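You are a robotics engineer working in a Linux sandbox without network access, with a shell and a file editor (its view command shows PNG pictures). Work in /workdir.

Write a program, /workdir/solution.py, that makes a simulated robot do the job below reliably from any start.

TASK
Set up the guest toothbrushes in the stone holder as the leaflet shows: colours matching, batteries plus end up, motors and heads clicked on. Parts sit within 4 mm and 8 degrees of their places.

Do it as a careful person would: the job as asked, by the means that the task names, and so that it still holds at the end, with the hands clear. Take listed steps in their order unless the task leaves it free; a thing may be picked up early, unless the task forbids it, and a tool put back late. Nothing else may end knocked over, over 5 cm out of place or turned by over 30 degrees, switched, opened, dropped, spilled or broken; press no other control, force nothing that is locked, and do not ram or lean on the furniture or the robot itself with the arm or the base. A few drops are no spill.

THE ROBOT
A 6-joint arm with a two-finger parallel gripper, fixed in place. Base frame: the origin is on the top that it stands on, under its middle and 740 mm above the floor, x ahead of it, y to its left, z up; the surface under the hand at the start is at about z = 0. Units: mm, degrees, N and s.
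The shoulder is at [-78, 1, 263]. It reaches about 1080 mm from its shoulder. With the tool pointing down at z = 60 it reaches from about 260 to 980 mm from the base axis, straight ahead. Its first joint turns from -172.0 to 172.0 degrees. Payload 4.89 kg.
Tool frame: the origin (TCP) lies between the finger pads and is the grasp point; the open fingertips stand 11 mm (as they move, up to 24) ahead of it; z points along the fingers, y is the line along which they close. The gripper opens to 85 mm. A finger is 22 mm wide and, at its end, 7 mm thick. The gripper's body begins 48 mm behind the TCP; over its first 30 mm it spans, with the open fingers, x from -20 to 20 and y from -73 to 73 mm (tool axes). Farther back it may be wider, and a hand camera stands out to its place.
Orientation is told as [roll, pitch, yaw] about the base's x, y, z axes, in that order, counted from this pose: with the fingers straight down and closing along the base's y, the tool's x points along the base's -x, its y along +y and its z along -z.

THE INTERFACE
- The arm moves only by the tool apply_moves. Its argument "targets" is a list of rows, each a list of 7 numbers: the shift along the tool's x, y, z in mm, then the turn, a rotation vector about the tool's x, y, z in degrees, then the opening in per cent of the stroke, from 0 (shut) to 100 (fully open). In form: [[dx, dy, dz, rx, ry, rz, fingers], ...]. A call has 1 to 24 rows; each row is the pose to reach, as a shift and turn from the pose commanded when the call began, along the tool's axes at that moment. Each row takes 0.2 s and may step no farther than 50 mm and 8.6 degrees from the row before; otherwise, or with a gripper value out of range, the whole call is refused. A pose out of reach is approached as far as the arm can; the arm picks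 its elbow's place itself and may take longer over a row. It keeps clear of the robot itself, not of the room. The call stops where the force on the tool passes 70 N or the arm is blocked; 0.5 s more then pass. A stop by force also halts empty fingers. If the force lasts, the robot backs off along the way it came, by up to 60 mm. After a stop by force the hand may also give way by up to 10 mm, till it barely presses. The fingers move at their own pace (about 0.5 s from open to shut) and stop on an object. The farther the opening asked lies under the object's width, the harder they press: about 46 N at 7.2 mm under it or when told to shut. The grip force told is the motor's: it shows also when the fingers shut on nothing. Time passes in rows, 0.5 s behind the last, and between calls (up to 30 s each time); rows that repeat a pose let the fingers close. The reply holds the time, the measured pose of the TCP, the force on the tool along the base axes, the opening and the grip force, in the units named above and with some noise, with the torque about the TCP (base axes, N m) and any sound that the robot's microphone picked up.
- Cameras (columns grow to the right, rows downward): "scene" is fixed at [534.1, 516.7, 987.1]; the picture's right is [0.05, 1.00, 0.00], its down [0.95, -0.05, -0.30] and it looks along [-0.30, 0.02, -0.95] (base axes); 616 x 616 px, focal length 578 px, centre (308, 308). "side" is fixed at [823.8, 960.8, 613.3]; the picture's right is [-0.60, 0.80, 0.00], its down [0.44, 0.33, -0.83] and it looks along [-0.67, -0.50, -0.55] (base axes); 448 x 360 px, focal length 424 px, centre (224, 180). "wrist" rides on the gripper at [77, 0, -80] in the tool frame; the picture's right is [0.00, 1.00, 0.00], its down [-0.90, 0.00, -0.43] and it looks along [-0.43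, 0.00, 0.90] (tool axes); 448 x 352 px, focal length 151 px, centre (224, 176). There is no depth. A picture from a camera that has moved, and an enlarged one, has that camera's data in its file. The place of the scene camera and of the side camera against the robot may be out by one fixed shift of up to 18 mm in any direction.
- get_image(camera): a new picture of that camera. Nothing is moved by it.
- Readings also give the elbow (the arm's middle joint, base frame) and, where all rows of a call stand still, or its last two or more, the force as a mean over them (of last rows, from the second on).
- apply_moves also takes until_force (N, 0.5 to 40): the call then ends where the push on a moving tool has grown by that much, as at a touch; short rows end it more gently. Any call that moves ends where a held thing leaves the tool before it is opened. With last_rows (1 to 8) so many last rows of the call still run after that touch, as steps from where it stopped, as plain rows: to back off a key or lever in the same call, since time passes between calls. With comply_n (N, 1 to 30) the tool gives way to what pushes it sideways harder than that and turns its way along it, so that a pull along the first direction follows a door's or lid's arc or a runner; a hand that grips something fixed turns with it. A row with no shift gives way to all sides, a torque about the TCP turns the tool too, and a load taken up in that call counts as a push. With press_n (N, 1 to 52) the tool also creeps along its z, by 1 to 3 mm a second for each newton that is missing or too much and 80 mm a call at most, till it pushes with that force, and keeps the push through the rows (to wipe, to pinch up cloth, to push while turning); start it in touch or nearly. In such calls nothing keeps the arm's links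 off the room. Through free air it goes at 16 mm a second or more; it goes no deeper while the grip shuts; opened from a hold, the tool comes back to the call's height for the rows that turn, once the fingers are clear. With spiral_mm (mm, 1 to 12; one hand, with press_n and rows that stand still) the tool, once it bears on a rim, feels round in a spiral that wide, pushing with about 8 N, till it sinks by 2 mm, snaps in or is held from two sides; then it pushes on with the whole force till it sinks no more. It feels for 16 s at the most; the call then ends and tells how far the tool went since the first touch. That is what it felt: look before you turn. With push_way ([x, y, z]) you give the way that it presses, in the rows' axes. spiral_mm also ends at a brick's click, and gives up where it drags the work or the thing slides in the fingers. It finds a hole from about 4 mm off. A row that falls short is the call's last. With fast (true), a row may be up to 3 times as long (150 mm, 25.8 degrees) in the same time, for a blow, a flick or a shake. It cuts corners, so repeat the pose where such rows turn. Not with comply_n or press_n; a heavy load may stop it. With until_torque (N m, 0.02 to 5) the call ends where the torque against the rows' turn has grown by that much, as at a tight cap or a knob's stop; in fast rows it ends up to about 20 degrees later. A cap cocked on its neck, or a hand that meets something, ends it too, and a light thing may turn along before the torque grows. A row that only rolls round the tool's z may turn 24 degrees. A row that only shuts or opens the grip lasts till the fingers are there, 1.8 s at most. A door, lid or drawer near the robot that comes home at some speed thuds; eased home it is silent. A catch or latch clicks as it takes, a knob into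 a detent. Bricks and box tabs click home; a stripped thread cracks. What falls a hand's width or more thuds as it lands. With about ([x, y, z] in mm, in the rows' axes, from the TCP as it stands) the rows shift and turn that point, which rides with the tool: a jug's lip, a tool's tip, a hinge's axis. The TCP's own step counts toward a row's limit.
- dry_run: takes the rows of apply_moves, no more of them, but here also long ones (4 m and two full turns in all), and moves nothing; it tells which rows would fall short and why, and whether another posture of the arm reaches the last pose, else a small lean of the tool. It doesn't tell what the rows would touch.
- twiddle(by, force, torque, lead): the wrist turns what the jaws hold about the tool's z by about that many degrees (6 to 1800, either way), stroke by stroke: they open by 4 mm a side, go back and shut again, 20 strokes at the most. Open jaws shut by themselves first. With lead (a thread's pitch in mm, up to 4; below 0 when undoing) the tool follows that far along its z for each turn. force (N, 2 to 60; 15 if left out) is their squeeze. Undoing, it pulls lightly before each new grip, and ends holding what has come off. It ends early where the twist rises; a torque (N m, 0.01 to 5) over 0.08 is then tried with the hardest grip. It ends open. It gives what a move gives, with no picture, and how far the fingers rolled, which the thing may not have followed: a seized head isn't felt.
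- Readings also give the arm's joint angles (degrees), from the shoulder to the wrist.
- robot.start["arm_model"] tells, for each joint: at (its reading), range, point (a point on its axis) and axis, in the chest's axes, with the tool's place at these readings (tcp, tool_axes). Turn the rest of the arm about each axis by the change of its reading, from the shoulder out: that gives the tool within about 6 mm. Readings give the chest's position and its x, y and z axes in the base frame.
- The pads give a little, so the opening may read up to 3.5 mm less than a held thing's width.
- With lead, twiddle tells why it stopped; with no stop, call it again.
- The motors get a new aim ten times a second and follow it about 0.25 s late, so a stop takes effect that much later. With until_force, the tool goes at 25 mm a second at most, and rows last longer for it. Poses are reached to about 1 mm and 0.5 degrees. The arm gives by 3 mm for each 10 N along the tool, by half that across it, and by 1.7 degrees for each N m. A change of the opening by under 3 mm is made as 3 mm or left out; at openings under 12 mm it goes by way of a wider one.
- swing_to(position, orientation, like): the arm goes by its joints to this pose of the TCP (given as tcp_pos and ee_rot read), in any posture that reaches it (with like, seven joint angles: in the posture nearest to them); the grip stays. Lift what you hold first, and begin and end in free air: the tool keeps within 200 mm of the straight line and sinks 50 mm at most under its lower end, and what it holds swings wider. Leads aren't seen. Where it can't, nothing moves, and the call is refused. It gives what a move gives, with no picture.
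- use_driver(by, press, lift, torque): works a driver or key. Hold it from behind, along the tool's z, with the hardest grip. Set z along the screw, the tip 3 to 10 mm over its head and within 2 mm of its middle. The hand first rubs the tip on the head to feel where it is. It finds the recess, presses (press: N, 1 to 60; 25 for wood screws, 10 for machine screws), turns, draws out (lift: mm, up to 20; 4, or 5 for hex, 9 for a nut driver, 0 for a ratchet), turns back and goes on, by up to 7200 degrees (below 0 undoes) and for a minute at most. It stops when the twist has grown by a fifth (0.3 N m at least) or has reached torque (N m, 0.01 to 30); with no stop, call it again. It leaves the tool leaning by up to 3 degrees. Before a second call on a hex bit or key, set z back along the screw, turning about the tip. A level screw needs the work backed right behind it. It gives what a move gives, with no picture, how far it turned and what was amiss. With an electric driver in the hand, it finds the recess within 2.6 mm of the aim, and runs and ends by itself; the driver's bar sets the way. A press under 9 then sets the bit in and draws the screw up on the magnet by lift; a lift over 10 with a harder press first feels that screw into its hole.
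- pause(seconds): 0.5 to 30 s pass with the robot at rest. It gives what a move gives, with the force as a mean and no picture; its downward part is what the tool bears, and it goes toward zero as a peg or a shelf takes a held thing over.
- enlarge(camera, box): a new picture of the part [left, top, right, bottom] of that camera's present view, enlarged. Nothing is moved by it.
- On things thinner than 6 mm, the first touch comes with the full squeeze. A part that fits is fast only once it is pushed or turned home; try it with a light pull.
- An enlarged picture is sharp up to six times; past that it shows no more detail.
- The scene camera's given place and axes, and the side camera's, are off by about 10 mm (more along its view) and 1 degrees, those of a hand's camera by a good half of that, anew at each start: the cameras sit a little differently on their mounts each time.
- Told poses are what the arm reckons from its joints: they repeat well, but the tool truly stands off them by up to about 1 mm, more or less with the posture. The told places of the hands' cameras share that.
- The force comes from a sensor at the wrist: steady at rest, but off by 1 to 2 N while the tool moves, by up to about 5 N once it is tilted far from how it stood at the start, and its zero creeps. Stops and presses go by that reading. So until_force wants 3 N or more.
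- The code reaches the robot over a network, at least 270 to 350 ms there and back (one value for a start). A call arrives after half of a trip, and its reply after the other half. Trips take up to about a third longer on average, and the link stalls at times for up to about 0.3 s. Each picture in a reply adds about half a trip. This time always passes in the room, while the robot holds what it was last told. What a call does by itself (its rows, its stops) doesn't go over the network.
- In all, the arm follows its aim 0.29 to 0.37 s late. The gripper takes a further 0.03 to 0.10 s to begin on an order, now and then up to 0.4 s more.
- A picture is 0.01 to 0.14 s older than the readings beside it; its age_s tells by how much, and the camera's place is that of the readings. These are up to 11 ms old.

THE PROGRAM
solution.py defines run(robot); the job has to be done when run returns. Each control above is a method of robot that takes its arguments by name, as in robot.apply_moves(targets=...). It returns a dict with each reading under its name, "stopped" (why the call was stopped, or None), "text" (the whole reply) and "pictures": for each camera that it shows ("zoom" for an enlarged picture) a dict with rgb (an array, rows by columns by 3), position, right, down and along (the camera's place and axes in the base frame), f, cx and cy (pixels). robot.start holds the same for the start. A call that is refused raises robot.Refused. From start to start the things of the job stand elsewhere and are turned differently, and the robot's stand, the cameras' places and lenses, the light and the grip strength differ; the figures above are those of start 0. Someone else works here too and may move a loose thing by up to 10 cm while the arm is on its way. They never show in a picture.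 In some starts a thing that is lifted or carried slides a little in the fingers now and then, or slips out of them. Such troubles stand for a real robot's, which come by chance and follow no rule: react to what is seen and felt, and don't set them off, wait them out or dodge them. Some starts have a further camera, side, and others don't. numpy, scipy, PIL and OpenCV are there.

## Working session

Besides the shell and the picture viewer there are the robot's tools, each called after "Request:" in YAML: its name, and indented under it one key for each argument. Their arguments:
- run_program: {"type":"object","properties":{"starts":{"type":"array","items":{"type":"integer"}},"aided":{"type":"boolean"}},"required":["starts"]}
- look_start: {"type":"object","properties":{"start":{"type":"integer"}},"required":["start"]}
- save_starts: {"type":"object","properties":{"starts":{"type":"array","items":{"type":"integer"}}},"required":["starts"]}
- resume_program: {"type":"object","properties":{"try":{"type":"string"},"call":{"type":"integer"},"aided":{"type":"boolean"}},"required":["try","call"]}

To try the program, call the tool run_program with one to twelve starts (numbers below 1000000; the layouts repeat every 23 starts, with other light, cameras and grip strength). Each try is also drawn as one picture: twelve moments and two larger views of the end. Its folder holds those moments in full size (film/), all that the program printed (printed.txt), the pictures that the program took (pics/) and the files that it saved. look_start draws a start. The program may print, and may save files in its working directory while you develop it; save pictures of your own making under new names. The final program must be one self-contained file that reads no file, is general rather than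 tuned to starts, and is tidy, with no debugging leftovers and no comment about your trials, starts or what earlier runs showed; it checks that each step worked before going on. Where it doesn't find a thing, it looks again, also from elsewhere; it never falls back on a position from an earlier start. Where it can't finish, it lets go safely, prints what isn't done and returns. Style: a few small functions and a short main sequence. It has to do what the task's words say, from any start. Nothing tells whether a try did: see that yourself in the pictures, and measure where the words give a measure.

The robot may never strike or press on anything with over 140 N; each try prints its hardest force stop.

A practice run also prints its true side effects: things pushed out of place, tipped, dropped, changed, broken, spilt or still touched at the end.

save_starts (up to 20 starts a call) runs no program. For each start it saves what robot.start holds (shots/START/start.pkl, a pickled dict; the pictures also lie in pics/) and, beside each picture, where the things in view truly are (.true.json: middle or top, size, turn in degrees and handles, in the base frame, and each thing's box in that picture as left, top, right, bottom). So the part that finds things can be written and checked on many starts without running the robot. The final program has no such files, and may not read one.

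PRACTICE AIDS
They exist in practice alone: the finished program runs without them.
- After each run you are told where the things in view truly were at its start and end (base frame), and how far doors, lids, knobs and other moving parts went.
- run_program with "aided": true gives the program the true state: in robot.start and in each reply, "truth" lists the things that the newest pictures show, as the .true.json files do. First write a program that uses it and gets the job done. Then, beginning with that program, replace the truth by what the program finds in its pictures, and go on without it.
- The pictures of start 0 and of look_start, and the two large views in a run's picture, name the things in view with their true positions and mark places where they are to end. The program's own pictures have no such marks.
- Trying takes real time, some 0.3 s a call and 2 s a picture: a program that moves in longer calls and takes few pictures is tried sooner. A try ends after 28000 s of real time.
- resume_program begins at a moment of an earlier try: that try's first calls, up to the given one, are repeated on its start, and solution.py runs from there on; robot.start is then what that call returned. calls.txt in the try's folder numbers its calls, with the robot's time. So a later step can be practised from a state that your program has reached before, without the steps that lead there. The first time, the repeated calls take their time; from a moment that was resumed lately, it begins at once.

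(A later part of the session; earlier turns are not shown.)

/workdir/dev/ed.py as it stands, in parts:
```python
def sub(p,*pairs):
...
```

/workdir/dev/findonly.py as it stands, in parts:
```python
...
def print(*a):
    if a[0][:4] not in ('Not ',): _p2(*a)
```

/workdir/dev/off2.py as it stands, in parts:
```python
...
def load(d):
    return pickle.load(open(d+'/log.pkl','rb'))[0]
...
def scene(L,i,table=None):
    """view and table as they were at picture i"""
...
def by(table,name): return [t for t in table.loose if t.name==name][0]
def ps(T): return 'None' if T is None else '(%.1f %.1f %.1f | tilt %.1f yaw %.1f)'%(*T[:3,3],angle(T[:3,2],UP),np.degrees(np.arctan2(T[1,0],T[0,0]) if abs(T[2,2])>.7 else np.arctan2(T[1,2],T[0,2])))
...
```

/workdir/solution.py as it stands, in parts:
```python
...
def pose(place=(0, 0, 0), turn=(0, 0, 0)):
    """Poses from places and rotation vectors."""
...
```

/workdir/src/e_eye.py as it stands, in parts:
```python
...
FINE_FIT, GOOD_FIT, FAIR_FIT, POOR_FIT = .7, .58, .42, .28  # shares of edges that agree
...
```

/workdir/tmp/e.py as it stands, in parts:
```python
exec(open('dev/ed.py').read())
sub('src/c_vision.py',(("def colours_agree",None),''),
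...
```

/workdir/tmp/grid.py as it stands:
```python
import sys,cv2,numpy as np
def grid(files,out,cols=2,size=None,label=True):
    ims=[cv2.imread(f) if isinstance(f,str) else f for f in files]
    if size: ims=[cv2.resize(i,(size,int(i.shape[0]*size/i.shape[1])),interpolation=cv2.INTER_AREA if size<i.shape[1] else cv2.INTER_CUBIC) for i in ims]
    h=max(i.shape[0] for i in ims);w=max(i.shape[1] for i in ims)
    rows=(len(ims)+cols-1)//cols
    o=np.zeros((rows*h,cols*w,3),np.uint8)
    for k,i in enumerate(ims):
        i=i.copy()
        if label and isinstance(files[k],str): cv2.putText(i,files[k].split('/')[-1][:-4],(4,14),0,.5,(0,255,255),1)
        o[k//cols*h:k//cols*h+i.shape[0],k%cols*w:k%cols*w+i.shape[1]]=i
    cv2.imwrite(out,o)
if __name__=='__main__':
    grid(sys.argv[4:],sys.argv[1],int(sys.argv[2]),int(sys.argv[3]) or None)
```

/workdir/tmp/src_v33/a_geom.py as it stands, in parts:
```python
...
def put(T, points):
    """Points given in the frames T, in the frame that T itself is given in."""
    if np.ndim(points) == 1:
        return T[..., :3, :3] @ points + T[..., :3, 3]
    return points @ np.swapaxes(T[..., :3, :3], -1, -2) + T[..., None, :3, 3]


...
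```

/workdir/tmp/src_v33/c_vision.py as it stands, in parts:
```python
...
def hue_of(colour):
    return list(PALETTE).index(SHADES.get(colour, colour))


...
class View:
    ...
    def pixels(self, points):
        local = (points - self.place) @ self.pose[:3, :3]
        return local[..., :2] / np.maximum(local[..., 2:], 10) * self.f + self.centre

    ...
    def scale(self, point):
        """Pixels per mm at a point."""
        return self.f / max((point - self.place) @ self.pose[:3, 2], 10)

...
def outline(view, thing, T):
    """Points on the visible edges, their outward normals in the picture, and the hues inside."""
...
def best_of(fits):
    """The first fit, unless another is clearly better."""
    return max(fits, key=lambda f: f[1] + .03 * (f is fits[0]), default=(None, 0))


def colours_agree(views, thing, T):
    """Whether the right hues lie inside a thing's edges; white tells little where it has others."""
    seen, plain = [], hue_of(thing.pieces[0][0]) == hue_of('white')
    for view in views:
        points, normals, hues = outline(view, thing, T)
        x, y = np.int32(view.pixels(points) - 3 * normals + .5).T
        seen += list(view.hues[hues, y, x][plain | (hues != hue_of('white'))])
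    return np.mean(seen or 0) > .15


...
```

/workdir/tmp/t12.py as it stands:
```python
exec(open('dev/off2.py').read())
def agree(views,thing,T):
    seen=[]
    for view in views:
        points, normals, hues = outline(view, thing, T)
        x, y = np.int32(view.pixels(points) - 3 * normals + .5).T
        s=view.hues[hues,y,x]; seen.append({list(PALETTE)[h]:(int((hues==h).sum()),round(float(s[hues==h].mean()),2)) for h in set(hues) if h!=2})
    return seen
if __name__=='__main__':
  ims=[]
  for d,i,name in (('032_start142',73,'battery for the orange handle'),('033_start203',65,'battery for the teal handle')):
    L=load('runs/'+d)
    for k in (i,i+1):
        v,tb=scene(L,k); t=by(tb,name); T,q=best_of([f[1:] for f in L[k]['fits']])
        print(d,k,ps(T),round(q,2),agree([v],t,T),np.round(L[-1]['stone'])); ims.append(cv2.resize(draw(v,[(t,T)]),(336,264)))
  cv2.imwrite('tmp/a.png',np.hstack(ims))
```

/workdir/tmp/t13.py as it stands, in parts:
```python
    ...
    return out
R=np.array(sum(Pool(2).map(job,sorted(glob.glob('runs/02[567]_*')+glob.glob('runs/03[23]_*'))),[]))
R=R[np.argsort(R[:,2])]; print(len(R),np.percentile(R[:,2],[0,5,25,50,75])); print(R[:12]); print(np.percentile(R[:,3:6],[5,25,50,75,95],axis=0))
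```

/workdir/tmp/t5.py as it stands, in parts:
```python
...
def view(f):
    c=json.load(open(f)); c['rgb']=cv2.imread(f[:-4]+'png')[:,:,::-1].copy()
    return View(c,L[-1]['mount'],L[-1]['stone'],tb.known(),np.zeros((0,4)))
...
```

```bash
cd /workdir && cat src/e_eye.py src/f_job.py
```

```text
# ------------------------------------------------------------------------------------- looking

FLAT = (10, 10, 0, 0, 0, 10)        # the play of a thing that rests on a level top
LEVEL = (10, 10, 10, 0, 0, 10)
FREE = (5, 5, 5, 8, 8, 8)
FINE_FIT, GOOD_FIT, FAIR_FIT, POOR_FIT = .7, .58, .42, .28  # shares of edges that agree
SURVEY_HEIGHT = 390
TABLE_TINT = (.72, .59, .51)        # against the holder's stone


class Eye:
    """Finds and measures things with the hand's camera."""

    def __init__(self, robot, arm, table):
        self.robot, self.arm, self.table = robot, arm, table
        self.mount, self.stone, self.random = pose(), None, np.random.default_rng(0)
        scene = self.view_of(robot.start['pictures']['scene'])
        self.middle = scene.on_level(scene.centre, 0)
        self.whole = self.view_of(robot.start['pictures']['wrist'])
        self.lens = inv(arm.pose) @ self.whole.told

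    def view_of(self, picture):
        balls, stone = self.arm.balls(), self.stone
        balls = balls[norm(balls[:, :3] - (84, 0, -96), axis=1) > 45]
        balls[:, :3] = put(self.arm.pose, balls[:, :3])
        if stone is None:
            stone = np.median(picture['rgb'][:200], axis=(0, 1)) / TABLE_TINT
        return View(picture, self.mount, stone, self.table.known(), balls)

    def picture(self):
        return self.view_of(self.robot.get_image(camera='wrist')['pictures']['wrist'])

    def enlarge(self, centre, share):
        half = self.whole.size / 2 * np.clip(share, 1 / 6, 1)
        centre = np.clip(centre, half, self.whole.size - half)
        frame = np.int32(np.round([*(centre - half), *(centre + half)])).tolist()
        return self.view_of(self.robot.enlarge(camera='wrist', box=frame)['pictures']['zoom'])

    def zoom(self, points):
        """An enlarged picture that takes in the points."""
        self.whole.pose = self.arm.pose @ self.lens @ self.mount
        pixels = np.clip(self.whole.pixels(points), 0, self.whole.size)
        return self.enlarge((pixels.min(0) + pixels.max(0)) / 2,
                            max(np.ptp(pixels, axis=0) / self.whole.size))

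    def vantages(self, centre):
        """Takes the camera to places high around a point, one after the other."""
        above = pose((*centre[:2], SURVEY_HEIGHT), UP * (bearing(centre - SHOULDER) + 5))
        poses = above @ spins(4) @ pose((-90, 0, 0)) @ DOWN
        poses = poses[np.argsort(joints(poses)[:, 5] * -np.sign(joints(self.arm.pose)[5]))]
        room = clearance(poses, self.arm.balls(), self.table.known(self.arm.held))
        return filter(self.arm.visit, poses[(slack(poses) > 0) & (room > 15)])

    def face(self, point, thing, earlier=(), distance=200, steep=35, side=None):
        """Takes the camera to where it sees a point well: from the side given, else from another
        one than earlier views."""
        count, draw, balls = 1500, self.random.uniform, self.arm.balls()
        turns = pose(turn=self.random.normal(0, (15, 15, 0), (count, 3))) @ spins(count) @ DOWN
        rays = unit(draw((-.5, -.5, 1), (.5, -.05, 1), (count, 3))) * draw(1, 2, (count, 1))
        poses = pose(point) @ turns @ pose(-put(self.lens, rays * distance))
        sights = put(poses, self.lens[:3, 3]) - point
        cost = (abs(joints(poses) - joints(self.arm.pose)).max(1) / 8 + norm(rays, axis=1) * 25
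                + abs(angle(sights, UP) - steep) / 2 + np.maximum(10 - slack(poses), 0)
                + 40 * covered(point, point + sights, self.table.known(thing, self.arm.held))
                + sum(np.maximum(65 - angle(sights, view.place - point), 0) for view in earlier)
                + (0 if side is None else angle(sights, side)))
        usable = (slack(poses) > 2) & (lowest(poses, balls) > OVERHEAD)
        poses = poses[usable][np.argsort(cost[usable])]
        poses = poses[clearance(poses, balls, self.table.known(self.arm.held)) > 15]
        if not any(map(self.arm.visit, poses[:12])):
            raise Trouble(f'there is no place from which to see the {thing.name}')

    def jolt(self, views, part, T, quality):
        """Betters a fit by trying poses at random around it, as for a part that leans on something."""
        best = T, quality
        for shift, turn in self.random.normal(0, [[6], [15]], (60, 2, 3)):
            if best[1] < FINE_FIT:
                centre = put(best[0], part.middle)
                guess = pose(centre + shift, turn) @ pose(-centre) @ best[0]
                other = fit(views, part, guess, FREE, reach=8)
                if other[1] > best[1] and self.table.has_room(part, other[0]):
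                    best = other
        return best if best[1] > max(GOOD_FIT, quality + .03) else (T, quality)

    def examine(self, view, thing, unusual, play):
        """The thing's best fit in a close view."""
        guesses = search(view, thing, self.table.attitudes(thing, unusual))[:8]
        best = best_of([fit([view], thing, T, play, reach=thing.size.max() / 14)
                        for _, T in guesses if self.table.allows(thing, T)])
        return self.jolt([view], thing, *best) if unusual and thing.grips and best[1] > POOR_FIT else best

    def identify(self, view, wanted, unusual, play):
        """Notes what a close view shows of a thing and its look-alikes; at each place the best fit wins."""
        fits = {thing: self.examine(view, thing, unusual, play)
                for thing in (wanted, *self.table.alike(wanted, self.arm.held))}
        for thing, (T, quality) in fits.items():
            lenient = thing is wanted and (unusual or not thing.grips)
            enough, shown = (GOOD_FIT, .5) if lenient else (FINE_FIT, .85)
            if quality > enough and view.share_shown(thing, T) > shown and all(
                    view.apart(put(T, thing.middle), put(rival, other.middle)) > 25
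                    for other, (rival, merit) in fits.items() if merit > quality):
                self.table.enter(thing, T)

    def recognise(self, view, thing, unusual=False, play=(10, 10, 1, 2, 2, 10)):
        """Searches a view for a thing, and makes sure of it in an enlarged picture."""
        tried, radius = [], thing.size.max() / 2 + (30 if unusual else 20)
        for score, guess in search(view, thing, self.table.attitudes(thing, unusual)):
            centre = put(guess, thing.middle)
            if score < .25 or len(tried) == 2 or thing.pose is not None:
                break
            fresh = all(norm(centre - other) > thing.size.max() for other in tried)
            if fresh and self.table.allows(thing, guess) and view.shows(centre[None], thing)[0]:
                tried.append(centre)
                self.identify(self.zoom(centre + FACETS * radius), thing, unusual, play)

    def sweep(self, place):
        """Views of the table from many sides: by turns round a place, if one is given, and all over."""
        views, outward = [], unit((self.middle - SHOULDER) * (1, 1, 0))
        for shift in (0, 170, -100):
            for radius in () if place is None else (170, 170, 110):
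                self.face(place * (1, 1, 0) + 40 * UP, self.table.holder, views[-2:], 2 * radius, 25)
                views.append(self.zoom(place * (1, 1, 0) + circle(20, radius)))
                yield views[-1]
            for _ in self.vantages(self.middle + shift * outward):
                for share in product((.5, .2, .8), (.42, .2)):
                    yield self.enlarge(self.whole.size * share, .41)

    def find(self, things):
        """Looks till all of the things are known."""
        for number, view in enumerate(self.sweep(things[0].last_place)):
            for thing in things:
                if thing.pose is None:
                    self.recognise(view, thing, thing.last_place is not None or number >= 24)
            if all(thing.pose is not None for thing in things):
                return
        raise Failure('not found: ' + ', '.join(thing.name for thing in things if thing.pose is None))

    def calibrate(self, views):
        """Corrects the camera's mounting, so that the views agree on the holder, and its colours."""
        holder, terms = self.table.holder, [np.eye(6)[2:5] / 50]
        for view in views:
            view.pose = view.told @ self.mount
            T, quality = fit([view], holder, match(view, holder, holder.pose, 40)[1], LEVEL, reach=12)
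            terms.append(quality ** 4 * np.c_[np.eye(3, 2), -view.pose[:3, :3], T[:3, 3]])
        terms = np.vstack(terms)
        x = np.linalg.lstsq(terms[:, :5], terms[:, 5], rcond=None)[0]
        holder.pose[:2, 3] = x[:2]
        for view in views:
            view.pose = view.pose @ pose(x[2:])
        for reach in (8, 2):
            holder.pose, quality = fit(views, holder, holder.pose, FLAT, reach=reach,
                                       mount_play=(5, 5, 5, .6, .6, .6))
        if quality > GOOD_FIT:
            self.mount = inv(views[0].told) @ views[0].pose
            stone = put(holder.pose, box(range(-100, 50, 10), (-30, 30), (38,)))[None]
            self.stone = np.median([sample(view.rgb, view.pixels(stone)) for view in views], (0, 1, 2))
        return quality > GOOD_FIT

    def find_leaflet(self, views):
        leaflet, best = self.table.leaflet, 15
        for view in views:
            view.pose = view.told @ self.mount
        guesses = [fit([view], leaflet, T, FLAT, reach=12)
                   for view in views for T in leaflet_guesses(view, leaflet)]
        for guess in (T for T, quality in guesses if quality > .3):
            T, quality = fit(views, leaflet, guess, FLAT, reach=12)
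            evidence = quality ** 2 * sum(len(outline(view, leaflet, T)[0]) for view in views)
            if quality > .35 and evidence > best:
                self.table.enter_leaflet(T)
                best = evidence

    def get_bearings(self):
        """Finds the holder and the leaflet from above, and calibrates the camera on the holder."""
        holder = self.table.holder
        for shift in [(0, 0, 0), *circle(0, 70, count=4)]:
            holder.pose, wide, close = None, [], []
            for _ in self.vantages(self.middle + shift):
                wide.append(self.picture())
                if holder.pose is None:
                    self.recognise(wide[-1], holder, play=LEVEL)
                if holder.pose is not None:
                    close.append(self.zoom(holder.bounds(holder.pose, 30)))
            if not close or not self.calibrate(close):
                continue
            self.find_leaflet(wide)
            if self.table.leaflet.pose is None:
                continue
            closer = []
            for x in (-60, 0, -60, 0):
                self.face(put(holder.pose, (x, 0, 40)), holder, closer, 170, 30)
                closer.append(self.zoom(put(holder.pose, box((-125, 125 + 2 * x), (-45, 45), (38,)))))
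            if self.calibrate(close + closer):
                return
        raise Failure('the holder or the leaflet was not found')

    def measure(self, views, thing, T, play):
        """The best fit near a pose: also shifted aside or in depth, or part way in its seat."""
        guesses, strayed = [T, match(views[-1], thing, T, 15)[1]], thing.last_place is not None
        if not thing.grips:
            return best_of([fit(views, thing, guess, FLAT, reach=5) for guess in guesses])
        if len(views) > 1:
            sight = unit(put(T, thing.middle) - views[0].place)
            guesses += list(pose(np.outer((-20, -10, 10, 20), sight)) @ T)
        if self.table.over_seat(thing, put(T, thing.middle)):
            guesses += list(raised(nearest(self.table.seats(thing), T), np.linspace(0, thing.entry, 4)))
            guesses += list(guesses[-1] @ pose(turn=circle(0, 25, count=12))) * strayed
        best = best_of([fit(views, thing, guess, play, reach=5) for guess in guesses])
        return self.jolt(views, thing, *best) if strayed else best

    def inspect(self, thing):
        """Measures a thing from two sides; tells whether it is where it was thought to be."""
        views, T = [], thing.pose
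        for play, enough in ((5, 5, 1, 2, 2, 8), POOR_FIT), (FREE, (FAIR_FIT + GOOD_FIT) / 2):
            top = put(T, thing.middle * (1, 1, 1.7 if T[2, 2] > .9 and thing.button is None else 1))
            self.face(top, thing, views, max(190, thing.size.max()))
            views.append(self.zoom(thing.bounds(T, 10 if thing.last_place is None else 20)))
            T, quality = self.measure(views, thing, T, play)
            if quality < enough or not colours_agree(views, thing, T):
                return False
        self.table.enter(thing, fit(views, thing, T, FREE if thing.grips else FLAT, reach=2)[0])
        if thing.grips and thing.symmetry and T[2, 2] > .9:
            if thing.button is not None:
                return self.find_button(thing, views)
            thing.pose = turn_to_views(views, thing, thing.pose)
        return True

    def find_button(self, motor, views):
        """Looks at a standing motor from further sides, till its button is seen squarely."""
        for remaining in range(4, -1, -1):
            T = turn_to_button(views, motor, motor.pose)
            if T is not None:
                best = min(views, key=lambda view: angle(T[:3, :3] @ FRONT, view.place - motor.centre))
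                motor.pose[:3, :3] = fit([best], motor, T, (.5, .5, 1.5, 0, 0, 25), T)[0][:3, :3]
            sides = circle(0, 1) if T is None else motor.pose[None, :3, :3] @ FRONT
            askew = np.min([angle(sides, view.place - motor.centre) for view in views], axis=0)
            if T is not None and askew[0] < 65 - 3 * remaining or not remaining:
                return T is not None
            self.face(motor.centre, motor, distance=190, steep=50, side=sides[askew.argmax()])
            views.append(self.zoom(motor.bounds(motor.pose, 10)))

    def locate(self, thing):
        """Makes sure of where a thing is, searching for it if need be."""
        if thing.pose is None and self.table.over_seat(thing, thing.last_place):
            thing.pose = self.table.seats(thing)[0]
        if thing.pose is not None:
            if self.inspect(thing) or self.inspect(thing):
                return
            thing.lose()
        for _ in range(3):
            self.find([thing])
            if self.inspect(thing):
                return
            thing.pose = None
        raise Trouble(f'the {thing.name} is not clearly seen')

    def review(self, place, *but):
        """Checks the things around a place; finds those that have gone, and tells if any had."""
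        near = [thing for thing in self.table.loose if thing not in but and not thing.done
                and (thing.pose is None or norm((thing.centre - place)[:2]) < 180 + thing.size[0] / 2)]
        shown = [thing.bounds(thing.pose, 10) for thing in near if thing.pose is not None]
        view = self.zoom(np.vstack(shown)) if shown else None
        gone = [thing for thing in near if thing.pose is None
                or view.share_shown(thing, thing.pose) > .7
< truncated lines 264-287 >
...), []
        for drop, tilt in product(drops, (0, -6, 6, -14, 14)):
            slid = pads @ pose(-drop * UP, (0, tilt, 0)) @ inv(pads) @ part.pose
            T, quality = fit([view], part, slid @ squashed, play, pads)
            fits.append((T @ inv(squashed), quality - abs(tilt) / 100 - drop / 200))
        T, quality = best_of(fits)
        if quality < POOR_FIT:
            return 0
        shift, part.pose, arm.in_hand = norm((T - part.pose)[:3, 3]), T, inv(arm.pose) @ T
        return shift


# ------------------------------------------------------------------------------------ planning

LEANS = (0, 10, 20, 30, 40, 50, 60, 75, 90, 105, 120, 135, 150)
SPARE = 11  # how much wider than a part the jaws open round it


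def holds(table, part, grip):
    """Tool poses for a grip, in the part's frame, that keep the fingertips off the ground."""
    leans = [lean for lean in {*LEANS, *np.negative(LEANS)} if abs(lean) >= grip.least_lean]
    turns, leans = np.array(list(product(grip.turns, leans))).T
    T = DOWN @ pose(turn=np.outer(leans, (0, 1, 0))) @ pose((0, 0, 11 - tips(grip.width)))
    if part.pose[2, 2] < -.3:
        T[:, 0, 3] += np.sign(leans) * np.maximum(11 * abs(T[:, 0, :3]).sum(1) + 2 - part.radius, 0)
    T = part.pose @ pose(grip.height * UP, np.outer(turns, UP)) @ T
    T = T[T[:, 2, 2] < -.3]
    across, ground = T[:, :3, 1], table.top_under(part)
    ends = put(T, box((-11, 11), (0,), (tips(grip.width),)))[..., 2].min(1)
    lifts = np.maximum(ground + 2 + abs(across[:, 2]) * (grip.width / 2 + 10) - ends, 0)
    upward = UP - across * across[:, 2:]
    T = pose(upward / upward[:, 2:] * lifts[:, None]) @ T
    T = T[(lifts == 0) | (ends + lifts < put(part.pose, grip.height * UP)[2] - 3.5)]
    return inv(part.pose) @ T[clearance(T, hand_balls(grip.width + SPARE), [part]) > 0]


def hardship(T, width, things):
    """What it costs to work in these tool poses: leaning, tight room, or joints near their ends."""
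    balls, cost = hand_balls(width), np.full(T.shape[:-2], np.inf)
    usable = (T[..., 2, 2] < -.2) & (slack(T) > 0)
    T = T[usable]
    low, room = lowest(T, balls), clearance(T, balls, things)
    ease = np.minimum(slack(T), slack(raised(T, np.maximum(OVERHEAD + 45 - low, 45))))
    lean = angle(T[:, :3, 2], -UP)
    cost[usable] = np.where((low > 0) & (room > .8) & (ease > 0),
                            (lean / 20) ** 2 + 40 / (room + 1) + 10 / (ease + 2), np.inf)
    return cost


def destinations(table, part, seat):
    """Poses to take a part to, and their drawbacks: its seat, else a free spot for a new grip."""
    spot, detour = table.free_spot(part), 14 + 7 * part.set_downs
    groups = [(pose(spot) @ spins(24), detour)]
    if seat and (part.button is None or part.pose[2, 2] > .9):  # a lying motor's button isn't known
        groups.append((table.seats(part), 0))
    if part.pose[2, 2] < .9:  # with its top away from the robot, it can be stood up next
        rolls = part.lying()[0] @ pose(-part.middle * UP) @ spins(24)
        outward = pose(spot, np.outer(bearing(spot - SHOULDER) + np.arange(-45, 46, 15), UP))
        next_grip = hardship(outward @ pose(25 * UP, (0, 45, 0)) @ DOWN, 40, table.known(part))
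        groups.append((outward @ rolls[np.argmax(rolls[:, 2, :2] @ part.pose[2, :2])],
                       2 * detour + np.minimum(next_grip, 30) - 7))
    return (np.vstack([poses for poses, _ in groups]),
            np.concatenate([np.full(len(poses), cost) for poses, cost in groups]))


def placing_costs(table, part, width, goals, drawbacks, in_part):
    """The cost of each destination for one way to hold the part."""
    T = goals @ in_part
    swing = abs(joints(T) - joints(part.pose @ in_part)).max(-1)
    askew = (drawbacks == 0) * part.clicks * (angle(T[..., :3, 2], -UP) / 9) ** 2
    others = table.known(part, *([] if part.base is table.holder else [part.base]))
    return hardship(T, width + SPARE, others) + drawbacks + askew + swing / 150


def plan(arm, table, part, random):
    """The best grip that the arm can do, the tool's pose on the part, and where to take it; or None."""
    options, variety = [], min(.3 * 2 ** part.setbacks, 10)
    for grip in part.grips:
        in_part = holds(table, part, grip)
        picking = hardship(part.pose @ in_part, grip.width + SPARE, table.known(part))
        picking += (in_part[:, :3, 0] @ FRONT < 0) * (part.symmetry == 1)  # its front is out of sight
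        picking += random.uniform(0, variety, len(picking)) + 3 * (not grip.seats)
        goals, drawbacks = destinations(table, part, grip.seats)
        for cost, T in zip(picking[picking < np.inf], in_part[picking < np.inf]):
            costs = cost + placing_costs(table, part, grip.width, goals, drawbacks, T)
            options.append((costs.min(), grip, T, goals[costs.argmin()]))
    for cost, grip, in_part, goal in sorted(options, key=lambda option: option[0])[:40]:
        if cost < np.inf and arm.can_reach(part.pose @ in_part, goal @ in_part):
            return grip, in_part, goal


def plan_shove(table, part):
    """Tool poses from and to which the shut fingertips push a part toward open room."""
    others, corners = table.known(part), put(part.pose, part.corners)
    neighbour = min(others, key=lambda thing: thing.gap(corners).min())
    foot = pose((*part.centre[:2], table.top_under(part) + 5), UP * bearing(neighbour.pose[:, 0]))
    tools = np.vstack([pose((0, aside, 0), (lean, 0, 0)) @ spins(4) @ DOWN @ pose((0, 0, -tips(0)))
                       for aside, lean in product((0, -8, 8), (0, -15, 15))])
    options = []
    for frame in foot @ spins(24):
        way, back = frame[:3, 0], put(inv(frame), corners)[:, 0].min()
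        ahead = corners + np.multiply.outer((0, 20, 40, 80, 160), way)[:, None]
        room = np.min([thing.gap(ahead).min(1) for thing in others], axis=0)
        if room[:3].min() > room[0] - 1:
            strokes = pose(np.outer(back + np.array([-22, 4, 30]), way)) @ frame @ tools[:, None]
            costs = (hardship(strokes, 0, others).mean(1) + hardship(strokes[:, 0], 0, [part])
                     - np.minimum(room, 40).sum())
            options.append((costs.min(), strokes[costs.argmin()]))
    cost, stroke = min(options, key=lambda option: option[0], default=(np.inf, None))
    if cost == np.inf:
        raise Trouble('there is no room to grip or push it')
    return stroke[0], stroke[-1]


# ------------------------------------------------------------------------------------ handling

def take(arm, eye, part, grip, in_part):
    """Closes the fingers on a part, after a last look from just above it."""
    arm.jaws(grip.width + SPARE)
    top = put(part.pose, part.corners)[:, 2].max()
    hover = top + 15 - lowest(part.pose @ in_part, arm.balls())
    arm.travel(raised(part.pose @ in_part, max(hover, OVERHEAD - top + hover - 15)))
    if not eye.track(part):
        raise Trouble('it is no longer where it was')
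    arm.glide(raised(part.pose @ in_part, hover))
    if not eye.track(part):
        raise Trouble('it is no longer where it was')
    arm.settle(raised(part.pose @ in_part, hover - 6))
    if arm.move(part.pose @ in_part, step=5, until_force=8):
        raise Trouble('the fingers met something')
    arm.jaws(grip.width - grip.squeeze)
    if not max(arm.opening + 1, grip.width - 4.5) < arm.width < grip.width + 3:
        arm.jaws(grip.width + SPARE)
        raise Trouble('the fingers did not close on it')
    arm.held, arm.grip, arm.gripped, arm.in_hand = part, grip, arm.width, inv(arm.pose) @ part.pose
    arm.in_hand[1, 3] -= put(arm.in_hand, grip.height * UP)[1]


def let_go(arm):
    arm.held = None
    arm.jaws(arm.width + SPARE)


def press(arm, part, most):
    """Presses down till the part clicks or the force is reached, then eases off."""
    start, height = arm.push, arm.pose[2, 3]
    while not arm.clicked and arm.push < most and arm.pose[2, 3] > height - part.entry - 4:
        if arm.lift(-2.5):
            break
    part.pressed |= arm.clicked or arm.push > 55
    arm.lift(max(.3 * (arm.push - start), 1.5))


def lower_in(arm, part, seat, scatter):
    """Lowers the held part, also a little to each side if it meets the rim; tells if it went in."""
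    for aside in (np.zeros(3), *circle(0, scatter, count=6)):
        goal = pose(aside) @ seat @ inv(arm.in_hand)
        arm.settle(raised(goal, part.entry + 15))
        arm.clicked = False
        arm.move(raised(goal, -4), step=4, until_force=10 if part.clicks else 6)
        if part.pose[2, 3] < seat[2, 3] + .7 * part.entry:
            return True
    return False


def insert(arm, eye, table, part):
    """Brings the held part into its seat and lets go of it there."""
    for scatter in (1.2, 1.4, 2.2, 1.2, 2.6):
        if not eye.track(part.base):
            eye.locate(table.holder)
            part.base.done = False
            raise Trouble(f'the {part.base.name} is no longer where it was')
        shift = eye.measure_held()
        seat = nearest(table.seats(part), part.pose)
        if shift < 3 and lower_in(arm, part, seat, scatter):
            if part.clicks:
                press(arm, part, 40)
            return let_go(arm)
        arm.glide(raised(seat, part.entry + 25) @ inv(arm.in_hand))
    raise Trouble('it does not go into its seat')


def set_down(arm, eye, part, goal):
    """Stands or lays the held part on the table."""
    for _ in range(3):
        shift = eye.measure_held()
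        arm.glide(raised(goal, 12) @ inv(arm.in_hand))
        if shift < 3:
            break
    arm.lift(-25, step=4, until_force=4)
    let_go(arm)
    part.set_downs += 1


def deliver(arm, eye, table, goal=None):
    """Takes the held part to the goal, or to the best place for the way that it is held."""
    part = arm.held
    if goal is None:
        goals, drawbacks = destinations(table, part, seat=False)
        goal = goals[placing_costs(table, part, arm.width, goals, drawbacks, inv(arm.in_hand)).argmin()]
    seated = abs(goal[2, 3] - part.seat[2]) < 1 and goal[2, 2] > .9
    arm.travel(raised(goal, part.entry + 25 if seated else CARRY_HEIGHT) @ inv(arm.in_hand))
    if eye.review(goal[:3, 3], part, table.holder):
        raise Trouble('things have been moved')
    if seated:
        insert(arm, eye, table, part)
    else:
        set_down(arm, eye, part, goal)


def shove(arm, table, part):
    """Pushes a part out of a place where it cannot be gripped."""
    start, end = plan_shove(table, part)
    arm.jaws(0)
    arm.travel(raised(start, 50))
    if arm.move(start, step=5, until_force=8):
        raise Trouble('the fingers met something')
    arm.move(end, step=4, until_force=6)
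    arm.move(start)
    part.lose()


def push_home(arm, table, part):
    """Presses on a part's top with the shut fingertips."""
    tops = pose(put(part.pose, part.size * UP)) @ spins(24) @ DOWN @ pose((0, 0, -tips(0)))
    cost = hardship(tops, 0, table.known(part)) + abs(joints(tops) - joints(arm.pose)).max(1) / 150
    if cost.min() == np.inf:
        raise Trouble('there is no room to press it')
    arm.jaws(0)
    arm.travel(raised(tops[cost.argmin()], 12))
    arm.clicked = False
    if not arm.lift(-16 - part.entry, step=4, until_force=6):
        raise Trouble('its top was not felt')
    press(arm, part, 58 if part.clicks else 30)
    arm.lift(15)


def twist(arm, table, part):
    """Turns the held part in its seat."""
    goal = nearest(table.seats(part), part.pose)
    goal[:3, 3] = part.pose[:3, 3]
    arm.move(goal @ inv(arm.in_hand))
    let_go(arm)


def advance(arm, eye, table, part):
    """Looks at a part, and does the next thing that it needs."""
    eye.locate(part)
    off = inv(nearest(table.seats(part), part.pose)) @ part.pose
    aside = norm(put(off, UP * (part.entry + part.size[2]) / 2)[:2])
    entered = aside < 3.5 and off[2, 3] < part.entry and angle(off[:3, 2], UP) < 12
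    part.pressed &= entered
    straight = not part.symmetry or abs(turn_of(off)[2]) < 5
    home = off[2, 3] < 2.5 and (part.pressed or not part.clicks)
    if entered and straight and home:
        part.done = True
    elif entered and straight:
        push_home(arm, table, part)
    elif not eye.review(part.centre, part):
        for other in table.parts:
            other.done &= other.base is not part
        choice = plan(arm, table, part, eye.random)
        if choice is None and part.pose[2, 2] > .9:
            raise Trouble('there is no room to grip it')
        if choice is None:
            return shove(arm, table, part)
        take(arm, eye, part, *choice[:2])
        if entered:
            twist(arm, table, part)
        else:
            deliver(arm, eye, table, choice[2])


def recover(arm, eye, table):
    """Gets the hand empty and clear; a part that can't go to a free spot is lowered where it is."""
    for attempt in range(5):
        try:
            if arm.held and attempt < 3:
                deliver(arm, eye, table)
            elif arm.held:
                arm.lift(-lowest(arm.pose, arm.balls()) - 10, step=5, until_force=4)
                let_go(arm)
            return arm.lift(max(OVERHEAD - lowest(arm.pose, arm.balls()), 40))
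        except (Trouble, Failure) as trouble:
            print(f'While setting it down: {trouble}.')


def start_up(arm, eye):
    """Raises the hand; a wrist that is turned inward is swung over above the work."""
    arm.lift(max(330 - arm.pose[2, 3], 0))
    if arm.flipped:
        over = arm.pose.copy()
        over[:3, 3] = *SHOULDER[:2] + 470 * unit((eye.middle - SHOULDER)[:2]), SURVEY_HEIGHT
        arm.move(over)
        arm.swing(over)


def assemble(arm, eye, table):
    """Works on the first part that is not yet seen to sit in its place, till there is none."""
    steps = dict.fromkeys(table.parts, 20)
    while part := next((part for part in table.parts if not part.done), None):
        steps[part] -= 1
        if steps[part] < 0:
            raise Failure(f'the {part.name} could not be put in its place')
        try:
            advance(arm, eye, table, part)
        except Trouble as trouble:
            print(f'The {part.name}: {trouble}.')
            part.setbacks += 1
            recover(arm, eye, table)


def check_over(arm, eye, table):
    """Goes once more through the parts that later steps may have turned."""
    for part in table.parts:
        part.done = not part.symmetry
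    assemble(arm, eye, table)


def run(robot):
    table = Table()
    arm = Arm(robot, table)
    eye = Eye(robot, arm, table)
    try:
        start_up(arm, eye)
        eye.get_bearings()
        eye.find([table.block, *table.parts])
        assemble(arm, eye, table)
        check_over(arm, eye, table)
    except (Failure, Trouble, robot.Refused) as reason:
        print(f'Gave up: {reason}.')
    recover(arm, eye, table)
    undone = [part.name for part in table.parts if not part.done]
    print('Not done: ' + ', '.join(undone) if undone else 'The set is complete.')
```

```bash
cd /workdir && grep -n "colours_agree" src/*.py && sed -n 255,295p src/e_eye.py && cat > tmp/t14.py <<'E'
exec(open('dev/off2.py').read())
from multiprocessing import Pool
def shares(v,t,T):
    plain=hue_of(t.pieces[0][0])==hue_of('white')
    points,normals,hues=outline(v,t,T)
    keep=plain|(hues!=hue_of('white'))
    if keep.sum()<5: return None
    S=[]
    for dep in (3,6,9,12):
        x,y=np.int32(np.clip(v.pixels(points)-dep*normals+.5,0,v.size-1)).T
        S.append(v.hues[hues,y,x][keep])
    S=np.array(S)
    return (*S.mean(1),S[:3].max(0).mean(),v.scale(put(T,t.middle)))
def job(d):
    L=load(d); out=[]
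    for i,l in enumerate(L[:-1]):
        fs=[f for f in l['fits'] if f[0].startswith('battery')]
        if l['tag']!='inspect' or not fs: continue
        T,q=best_of([f[1:] for f in fs])
        if q<.6 or T[2,2]<.98 or not 30<T[2,3]<46: continue
        v,tb=scene(L,i); t=by(tb,fs[0][0])
        s=shares(v,t,T)
        if s: out.append((int(d.split('start')[1]),i,*s))
    return out
R=np.array(sum(Pool(2).map(job,sorted(glob.glob('runs/02[567]_*')+glob.glob('runs/03[23]_*'))),[]))
R=R[np.argsort(R[:,2])]; print(len(R)); print(np.percentile(R[:,2:],[0,2,5,25,50,75],axis=0)); print(R[:12])
E
timeout 550 python tmp/t14.py; python tmp/t12.py
```

```text
src/c_vision.py:208:def colours_agree(views, thing, T):
src/e_eye.py:218:            if quality < enough or not colours_agree(views, thing, T):

    def review(self, place, *but):
        """Checks the things around a place; finds those that have gone, and tells if any had."""
        near = [thing for thing in self.table.loose if thing not in but and not thing.done
                and (thing.pose is None or norm((thing.centre - place)[:2]) < 180 + thing.size[0] / 2)]
        shown = [thing.bounds(thing.pose, 10) for thing in near if thing.pose is not None]
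        view = self.zoom(np.vstack(shown)) if shown else None
        gone = [thing for thing in near if thing.pose is None
                or view.share_shown(thing, thing.pose) > .7
                and fit([view], thing, thing.pose, (1, 1, 0, 0, 0, 1), reach=2)[1] < POOR_FIT]
        for thing in gone:
            self.locate(thing)
        return bool(gone)

    def track(self, thing):
        """Measures a thing once more from where the hand is; False if it is seen to have gone."""
        view = self.zoom(thing.bounds(thing.pose, 6))
        T, quality = fit([view], thing, thing.pose, (3, 3, 0, 0, 0, 2), reach=3)
        if quality > FAIR_FIT:
            thing.pose = T
        return quality > FAIR_FIT or view.share_shown(thing, thing.pose) < .2

    def measure_held(self):
        """Measures how the part sits in the fingers; tells how far its foot has shifted."""
        arm, part = self.arm, self.arm.held
        view = self.zoom(part.bounds(part.pose, 8))
        view.balls = view.balls[:len(hand_balls(arm.width)) - 3]
        lean = np.degrees(np.arctan2(arm.in_hand[0, 2], arm.in_hand[2, 2]))
        pads = arm.pose @ pose((0, 0, tips(arm.width) - 11), (0, lean, 0))
        drops, play = (0, 6, 12, 20), (.5, .3, 3, .3, 1, 5)
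        if arm.grip.taper:  # the jaws tell how far it has slid
            drops, play = [(arm.gripped - arm.width) / arm.grip.taper], (.5, .3, .1, .3, 1, 1)
        arm.gripped, squashed, fits = arm.width, np.diag((1, arm.grip.squash, 1, 1)), []
        for drop, tilt in product(drops, (0, -6, 6, -14, 14)):
            slid = pads @ pose(-drop * UP, (0, tilt, 0)) @ inv(pads) @ part.pose
            T, quality = fit([view], part, slid @ squashed, play, pads)
            fits.append((T @ inv(squashed), quality - abs(tilt) / 100 - drop / 200))
        T, quality = best_of(fits)
        if quality < POOR_FIT:
            return 0
        shift, part.pose, arm.in_hand = norm((T - part.pose)[:3, 3]), T, inv(arm.pose) @ T
183
[[0.08 0.32 0.35 0.19 0.39 2.82]
 [0.15 0.37 0.38 0.39 0.44 3.44]
 [0.25 0.41 0.45 0.43 0.52 3.87]
 [0.4  0.56 0.6  0.6  0.65 4.27]
 [0.52 0.67 0.7  0.73 0.76 4.44]
 [0.59 0.76 0.79 0.78 0.83 4.63]]
[[203.    65.     0.08   0.32   0.4    0.36   0.43   4.42]
 [  4.   104.     0.11   0.38   0.51   0.56   0.54   4.92]
 [141.    89.     0.11   0.35   0.38   0.4    0.39   5.  ]
 [142.    73.     0.14   0.37   0.53   0.57   0.57   4.78]
 [  3.   114.     0.16   0.41   0.53   0.62   0.53   4.85]
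 [102.    85.     0.17   0.56   0.68   0.69   0.69   4.39]
 [158.    85.     0.17   0.47   0.64   0.71   0.65   4.41]
 [103.    64.     0.18   0.48   0.62   0.7    0.63   4.84]
 [203.    66.     0.21   0.38   0.45   0.53   0.48   4.4 ]
 [211.    84.     0.25   0.43   0.49   0.46   0.59   4.55]
 [  5.    87.     0.26   0.65   0.67   0.71   0.72   4.67]
 [210.    97.     0.27   0.37   0.39   0.45   0.4    4.55]]
032_start142 73 (221.2 511.9 41.6 | tilt 1.6 yaw -77.3) 0.74 [{'yellow': (40, 0.14), 'navy': (1, 0.0)}] [132. 130. 123.]
032_start142 74 (223.4 512.8 38.6 | tilt 1.8 yaw -76.5) 0.72 [{'yellow': (38, 0.29)}] [132. 130. 123.]
033_start203 65 (164.9 368.4 41.3 | tilt 0.4 yaw 6.9) 0.71 [{'yellow': (33, 0.08)}] [210. 194. 178.]
033_start203 66 (165.1 368.5 41.3 | tilt 1.6 yaw 7.2) 0.74 [{'yellow': (37, 0.21)}] [210. 194. 178.]
```

```bash
cd /workdir && cat > tmp/t15.py <<'E'
exec(open('dev/off2.py').read())
from multiprocessing import Pool
def shares(v,t,T):
    plain=hue_of(t.pieces[0][0])==hue_of('white')
    points,normals,hues=outline(v,t,T)
    keep=plain|(hues!=hue_of('white'))
    if keep.sum()<1: return (0,0,0)
    S=[]
    for dep in (3,6):
        x,y=np.int32(np.clip(v.pixels(points)-dep*normals+.5,0,v.size-1)).T
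        S.append(v.hues[hues,y,x][keep])
    S=np.array(S)
    return (S[0].mean(),S[1].mean(),S.max(0).mean())
def job(d):
    L=load(d); out=[]
    for i,l in enumerate(L[:-1]):
        fs=l['fits']
        if l['tag']!='inspect' or not fs: continue
        fs=[f for f in fs if f[0]==fs[0][0]]
        T,q=best_of([f[1:] for f in fs])
        if q<POOR_FIT: continue
        try:
            v,tb=scene(L,i); t=by(tb,fs[0][0])
        except Exception as e: continue
        out.append((d,i,fs[0][0],round(float(q),2),np.round(shares(v,t,T),2),ps(T)))
    return out
R=sum(Pool(2).map(job,sorted(glob.glob('runs/02[567]_*')+glob.glob('runs/03[23]_*'))),[])
R.sort(key=lambda r:r[4][0]); print(len(R))
for r in R[:45]: print(*r)
E
timeout 570 python tmp/t15.py
```

```text
2960
runs/025_start100 105 battery for the orange handle 0.31 [0. 0. 0.] (325.4 387.0 38.2 | tilt 1.1 yaw -122.5)
runs/025_start107 58 battery for the teal handle 0.34 [0. 0. 0.] (407.3 594.5 38.2 | tilt 0.9 yaw -57.8)
runs/025_start107 59 battery for the teal handle 0.37 [0. 0. 0.] (410.1 595.0 37.8 | tilt 2.0 yaw -58.0)
runs/033_start203 65 battery for the teal handle 0.71 [0.08 0.32 0.32] (164.9 368.4 41.3 | tilt 0.4 yaw 6.9)
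runs/027_start4 104 battery for the orange handle 0.71 [0.11 0.38 0.38] (223.6 511.6 41.3 | tilt 1.5 yaw -77.2)
runs/032_start141 89 battery for the orange handle 0.72 [0.11 0.35 0.35] (223.1 511.8 38.4 | tilt 1.4 yaw 9.1)
runs/032_start142 73 battery for the orange handle 0.74 [0.14 0.37 0.37] (221.2 511.9 41.6 | tilt 1.6 yaw -77.3)
runs/027_start3 114 battery for the teal handle 0.72 [0.16 0.41 0.41] (162.1 500.6 42.4 | tilt 1.2 yaw 9.6)
runs/025_start102 85 battery for the orange handle 0.65 [0.17 0.56 0.56] (150.0 558.0 41.9 | tilt 1.9 yaw 5.1)
runs/032_start158 85 battery for the orange handle 0.72 [0.17 0.47 0.47] (381.6 338.8 41.6 | tilt 1.0 yaw -4.1)
runs/025_start103 64 battery for the orange handle 0.68 [0.18 0.48 0.48] (211.7 369.8 41.5 | tilt 1.9 yaw 27.7)
runs/033_start203 66 battery for the teal handle 0.74 [0.21 0.38 0.39] (165.1 368.5 41.3 | tilt 1.6 yaw 7.2)
runs/033_start202 169 toothpaste 0.86 [0.22 0.09 0.27] (391.8 439.5 19.0 | tilt 0.2 yaw 56.8)
runs/033_start211 84 battery for the orange handle 0.76 [0.25 0.43 0.46] (226.3 510.2 38.6 | tilt 2.1 yaw -90.7)
runs/026_start5 87 battery for the teal handle 0.74 [0.26 0.65 0.66] (145.6 518.2 42.1 | tilt 1.2 yaw 7.9)
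runs/026_start0 99 battery for the teal handle 0.76 [0.27 0.44 0.44] (207.3 426.6 38.3 | tilt 2.1 yaw -37.2)
runs/033_start210 97 battery for the orange handle 0.72 [0.27 0.37 0.37] (223.4 512.4 38.1 | tilt 2.3 yaw 8.8)
runs/027_start1 221 toothpaste 0.31 [0.28 0.38 0.38] (134.1 770.0 -0.1 | tilt 3.0 yaw 110.9)
runs/025_start103 54 battery for the teal handle 0.72 [0.29 0.48 0.48] (269.4 371.8 41.7 | tilt 2.0 yaw -60.7)
runs/032_start142 74 battery for the orange handle 0.72 [0.29 0.49 0.52] (223.4 512.8 38.6 | tilt 1.8 yaw -76.5)
runs/032_start151 63 battery for the teal handle 0.69 [0.29 0.37 0.39] (407.5 -173.2 38.2 | tilt 1.1 yaw -6.3)
runs/025_start104 95 battery for the orange handle 0.75 [0.31 0.57 0.57] (444.6 -155.8 40.9 | tilt 2.9 yaw 41.1)
runs/032_start144 98 battery for the teal handle 0.79 [0.31 0.41 0.41] (498.9 250.9 38.4 | tilt 3.0 yaw -48.5)
runs/033_start202 93 battery for the teal handle 0.74 [0.31 0.59 0.59] (446.6 533.1 41.4 | tilt 2.1 yaw -62.6)
runs/033_start207 83 battery for the teal handle 0.76 [0.31 0.5  0.56] (205.2 425.8 41.1 | tilt 2.4 yaw -37.0)
runs/025_start111 77 battery for the teal handle 0.73 [0.32 0.59 0.59] (165.7 373.0 40.9 | tilt 2.0 yaw -97.9)
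runs/027_start1 97 battery for the teal handle 0.68 [0.32 0.43 0.45] (482.0 373.1 38.7 | tilt 2.4 yaw -75.5)
runs/033_start209 76 battery for the teal handle 0.81 [0.32 0.47 0.48] (286.2 363.6 40.7 | tilt 2.4 yaw -26.0)
runs/025_start105 66 battery for the teal handle 0.71 [0.33 0.57 0.58] (405.2 -173.4 38.4 | tilt 1.2 yaw -5.9)
runs/025_start105 76 battery for the orange handle 0.73 [0.33 0.46 0.46] (464.1 -180.6 38.0 | tilt 2.2 yaw -7.1)
runs/026_start15 64 battery for the teal handle 0.73 [0.33 0.53 0.53] (411.1 595.4 38.6 | tilt 1.7 yaw -60.1)
runs/033_start201 72 battery for the teal handle 0.71 [0.33 0.51 0.51] (191.7 600.6 38.1 | tilt 2.0 yaw -9.0)
runs/025_start110 95 battery for the orange handle 0.79 [0.34 0.45 0.51] (417.3 484.8 41.3 | tilt 2.1 yaw 28.7)
runs/027_start4 105 battery for the orange handle 0.77 [0.34 0.57 0.57] (224.1 512.3 40.8 | tilt 1.6 yaw -79.8)
runs/032_start149 55 battery for the teal handle 0.73 [0.36 0.56 0.57] (270.4 370.5 40.8 | tilt 2.1 yaw -31.2)
runs/033_start211 74 battery for the teal handle 0.76 [0.36 0.49 0.49] (230.0 567.9 38.2 | tilt 2.3 yaw -18.0)
runs/025_start104 85 battery for the teal handle 0.78 [0.37 0.52 0.58] (401.3 -194.2 38.4 | tilt 2.3 yaw -4.3)
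runs/025_start111 87 battery for the orange handle 0.78 [0.37 0.57 0.57] (174.1 427.1 41.8 | tilt 1.7 yaw -8.5)
runs/032_start142 63 battery for the teal handle 0.74 [0.37 0.51 0.51] (227.8 569.1 38.4 | tilt 2.1 yaw -18.3)
runs/032_start144 108 battery for the orange handle 0.7 [0.37 0.55 0.55] (449.2 282.7 40.0 | tilt 3.4 yaw -33.2)
runs/032_start155 68 battery for the teal handle 0.77 [0.37 0.57 0.57] (192.3 596.7 37.9 | tilt 1.1 yaw -8.3)
runs/033_start208 107 battery for the orange handle 0.76 [0.37 0.67 0.67] (424.2 375.4 38.0 | tilt 1.5 yaw -74.5)
runs/033_start209 86 battery for the orange handle 0.8 [0.37 0.76 0.77] (331.4 399.1 41.0 | tilt 1.0 yaw -38.7)
runs/026_start15 75 battery for the orange handle 0.69 [0.38 0.58 0.6 ] (361.3 621.4 38.4 | tilt 3.1 yaw -27.5)
runs/027_start21 115 battery for the orange handle 0.73 [0.38 0.62 0.62] (269.7 485.7 37.6 | tilt 1.6 yaw -98.2)
```

```bash
cd /workdir && python - <<'E'
exec(open('dev/ed.py').read())
sub('src/c_vision.py',("""        x, y = np.int32(view.pixels(points) - 3 * normals + .5).T
        seen += list(view.hues[hues, y, x][plain | (hues != hue_of('white'))])
    return np.mean(seen or 0) > .15
""","""        inside = view.pixels(points) - np.multiply.outer((3, 6), normals)
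        x, y = np.moveaxis(np.int32(np.clip(inside + .5, 0, view.size - 1)), -1, 0)
        seen += list(view.hues[hues, y, x].max(0)[plain | (hues != hue_of('white'))])
    return np.mean(seen or 0) > .12
"""))
E
dev/build.sh && cat > tmp/t16.py <<'E'
exec(open('dev/off2.py').read())
for d,i,name in (('032_start142',73,'battery for the orange handle'),('033_start203',65,'battery for the teal handle'),('025_start107',58,'battery for the teal handle'),('033_start202',169,'toothpaste')):
    L=load('runs/'+d); v,tb=scene(L,i); t=by(tb,name); T,q=best_of([f[1:] for f in L[i]['fits']])
    print(d,colours_agree([v],t,T), colours_agree([v],t,pose((3000,0,0))@T))
E
python tmp/t16.py; cp -r src tmp/src_v34; dev/build.sh final; wc -l solution.py; python -c "import ast;ast.parse(open('solution.py').read())"; grep -n "open(\|pickle\|imwrite\|truth" solution.py; cat tmp/chk28.py
```

```text
1534 solution.py
032_start142 True False
033_start203 True False
025_start107 False False
033_start202 True False
1472 solution.py
1472 solution.py
import numpy as np
# holder(x,y,yaw); handle1, handle2, tube(x,y,yaw), cup, motor1(yaw), head1(x,y,yaw), motor2, head2
D={113:((264,452,-99),(279,542),(270,484),(261,430,-100),(251,372),(279,542,-98),(277,542,-99),(270,484,-100),(267,485,-99)),
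114:((196,387,-112),(229,471),(208,417),(188,367,-112),(166,312),(229,471,-112),(227,471,-112),(208,417,-111),(206,418,-112)),
115:((216,516,83),(206,427),(213,484),(219,538,-96),(226,596),(206,427,84),(209,427,83),(213,484,84),(215,484,83)),
116:((391,374,-179),(481,375),(423,375),(369,374,-180),(310,373),(481,375,179),(481,377,-179),(423,375,179),(423,377,-179)),
117:((359,417,35),(286,365),(333,399),(376,429,35),(425,463),(286,365,35),(287,363,35),(333,399,36),(334,397,35)),
118:((253,516,10),(165,501),(223,510),(274,519,-169),(333,530),(165,501,8),(165,499,9),(223,510,9),(223,508,10)),
119:((224,479,-92),(228,569),(225,511),(223,458,-92),(220,399),(228,569,-92),(225,570,-93),(225,511,-93),(223,511,-93)),
120:((234,533,9),(145,520),(203,529),(256,537,9),(313,545),(145,520,8),(145,518,9),(203,529,8),(203,526,10)),
122:((274,644,178),(365,642),(307,644),(252,645,-1),(194,646),(365,642,177),(365,644,177),(307,644,177),(307,646,176)),
128:((496,-182,-6),(407,-173),(465,-180),(518,-184,174),(578,-191),(407,-173,-6),(407,-176,-5),(465,-180,-4),(465,-182,-5)),
129:((144,506,-5),(55,514),(113,509),(167,503,175),(225,498),(55,514,-7),(55,512,-6),(113,509,-4),(112,507,-5)),
130:((331,637,151),(410,595),(360,623),(311,648,-27),(260,676),(410,595,149),(412,597,151),(360,623,150),(361,625,151))}
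S=[(-90,0),(-32,0),(22,0),(81,0),(-90,0),(-90,-2.4),(-32,0),(-32,-2.4)]
for k,(h,*ps) in D.items():
    a=np.radians(h[2]); R=np.array([[np.cos(a),-np.sin(a)],[np.sin(a),np.cos(a)]])
    e=[np.linalg.norm(np.array(p[:2])-h[:2]-R@s) for p,s in zip(ps,S)]
    y=[abs((p[2]-h[2]+m/2)%m-m/2) for p,m in zip(ps,[0,0,180,0,360,360,360,360]) if m]
    print(k,'max mm %.1f  max deg %.0f'%(max(e),max(y)))
```

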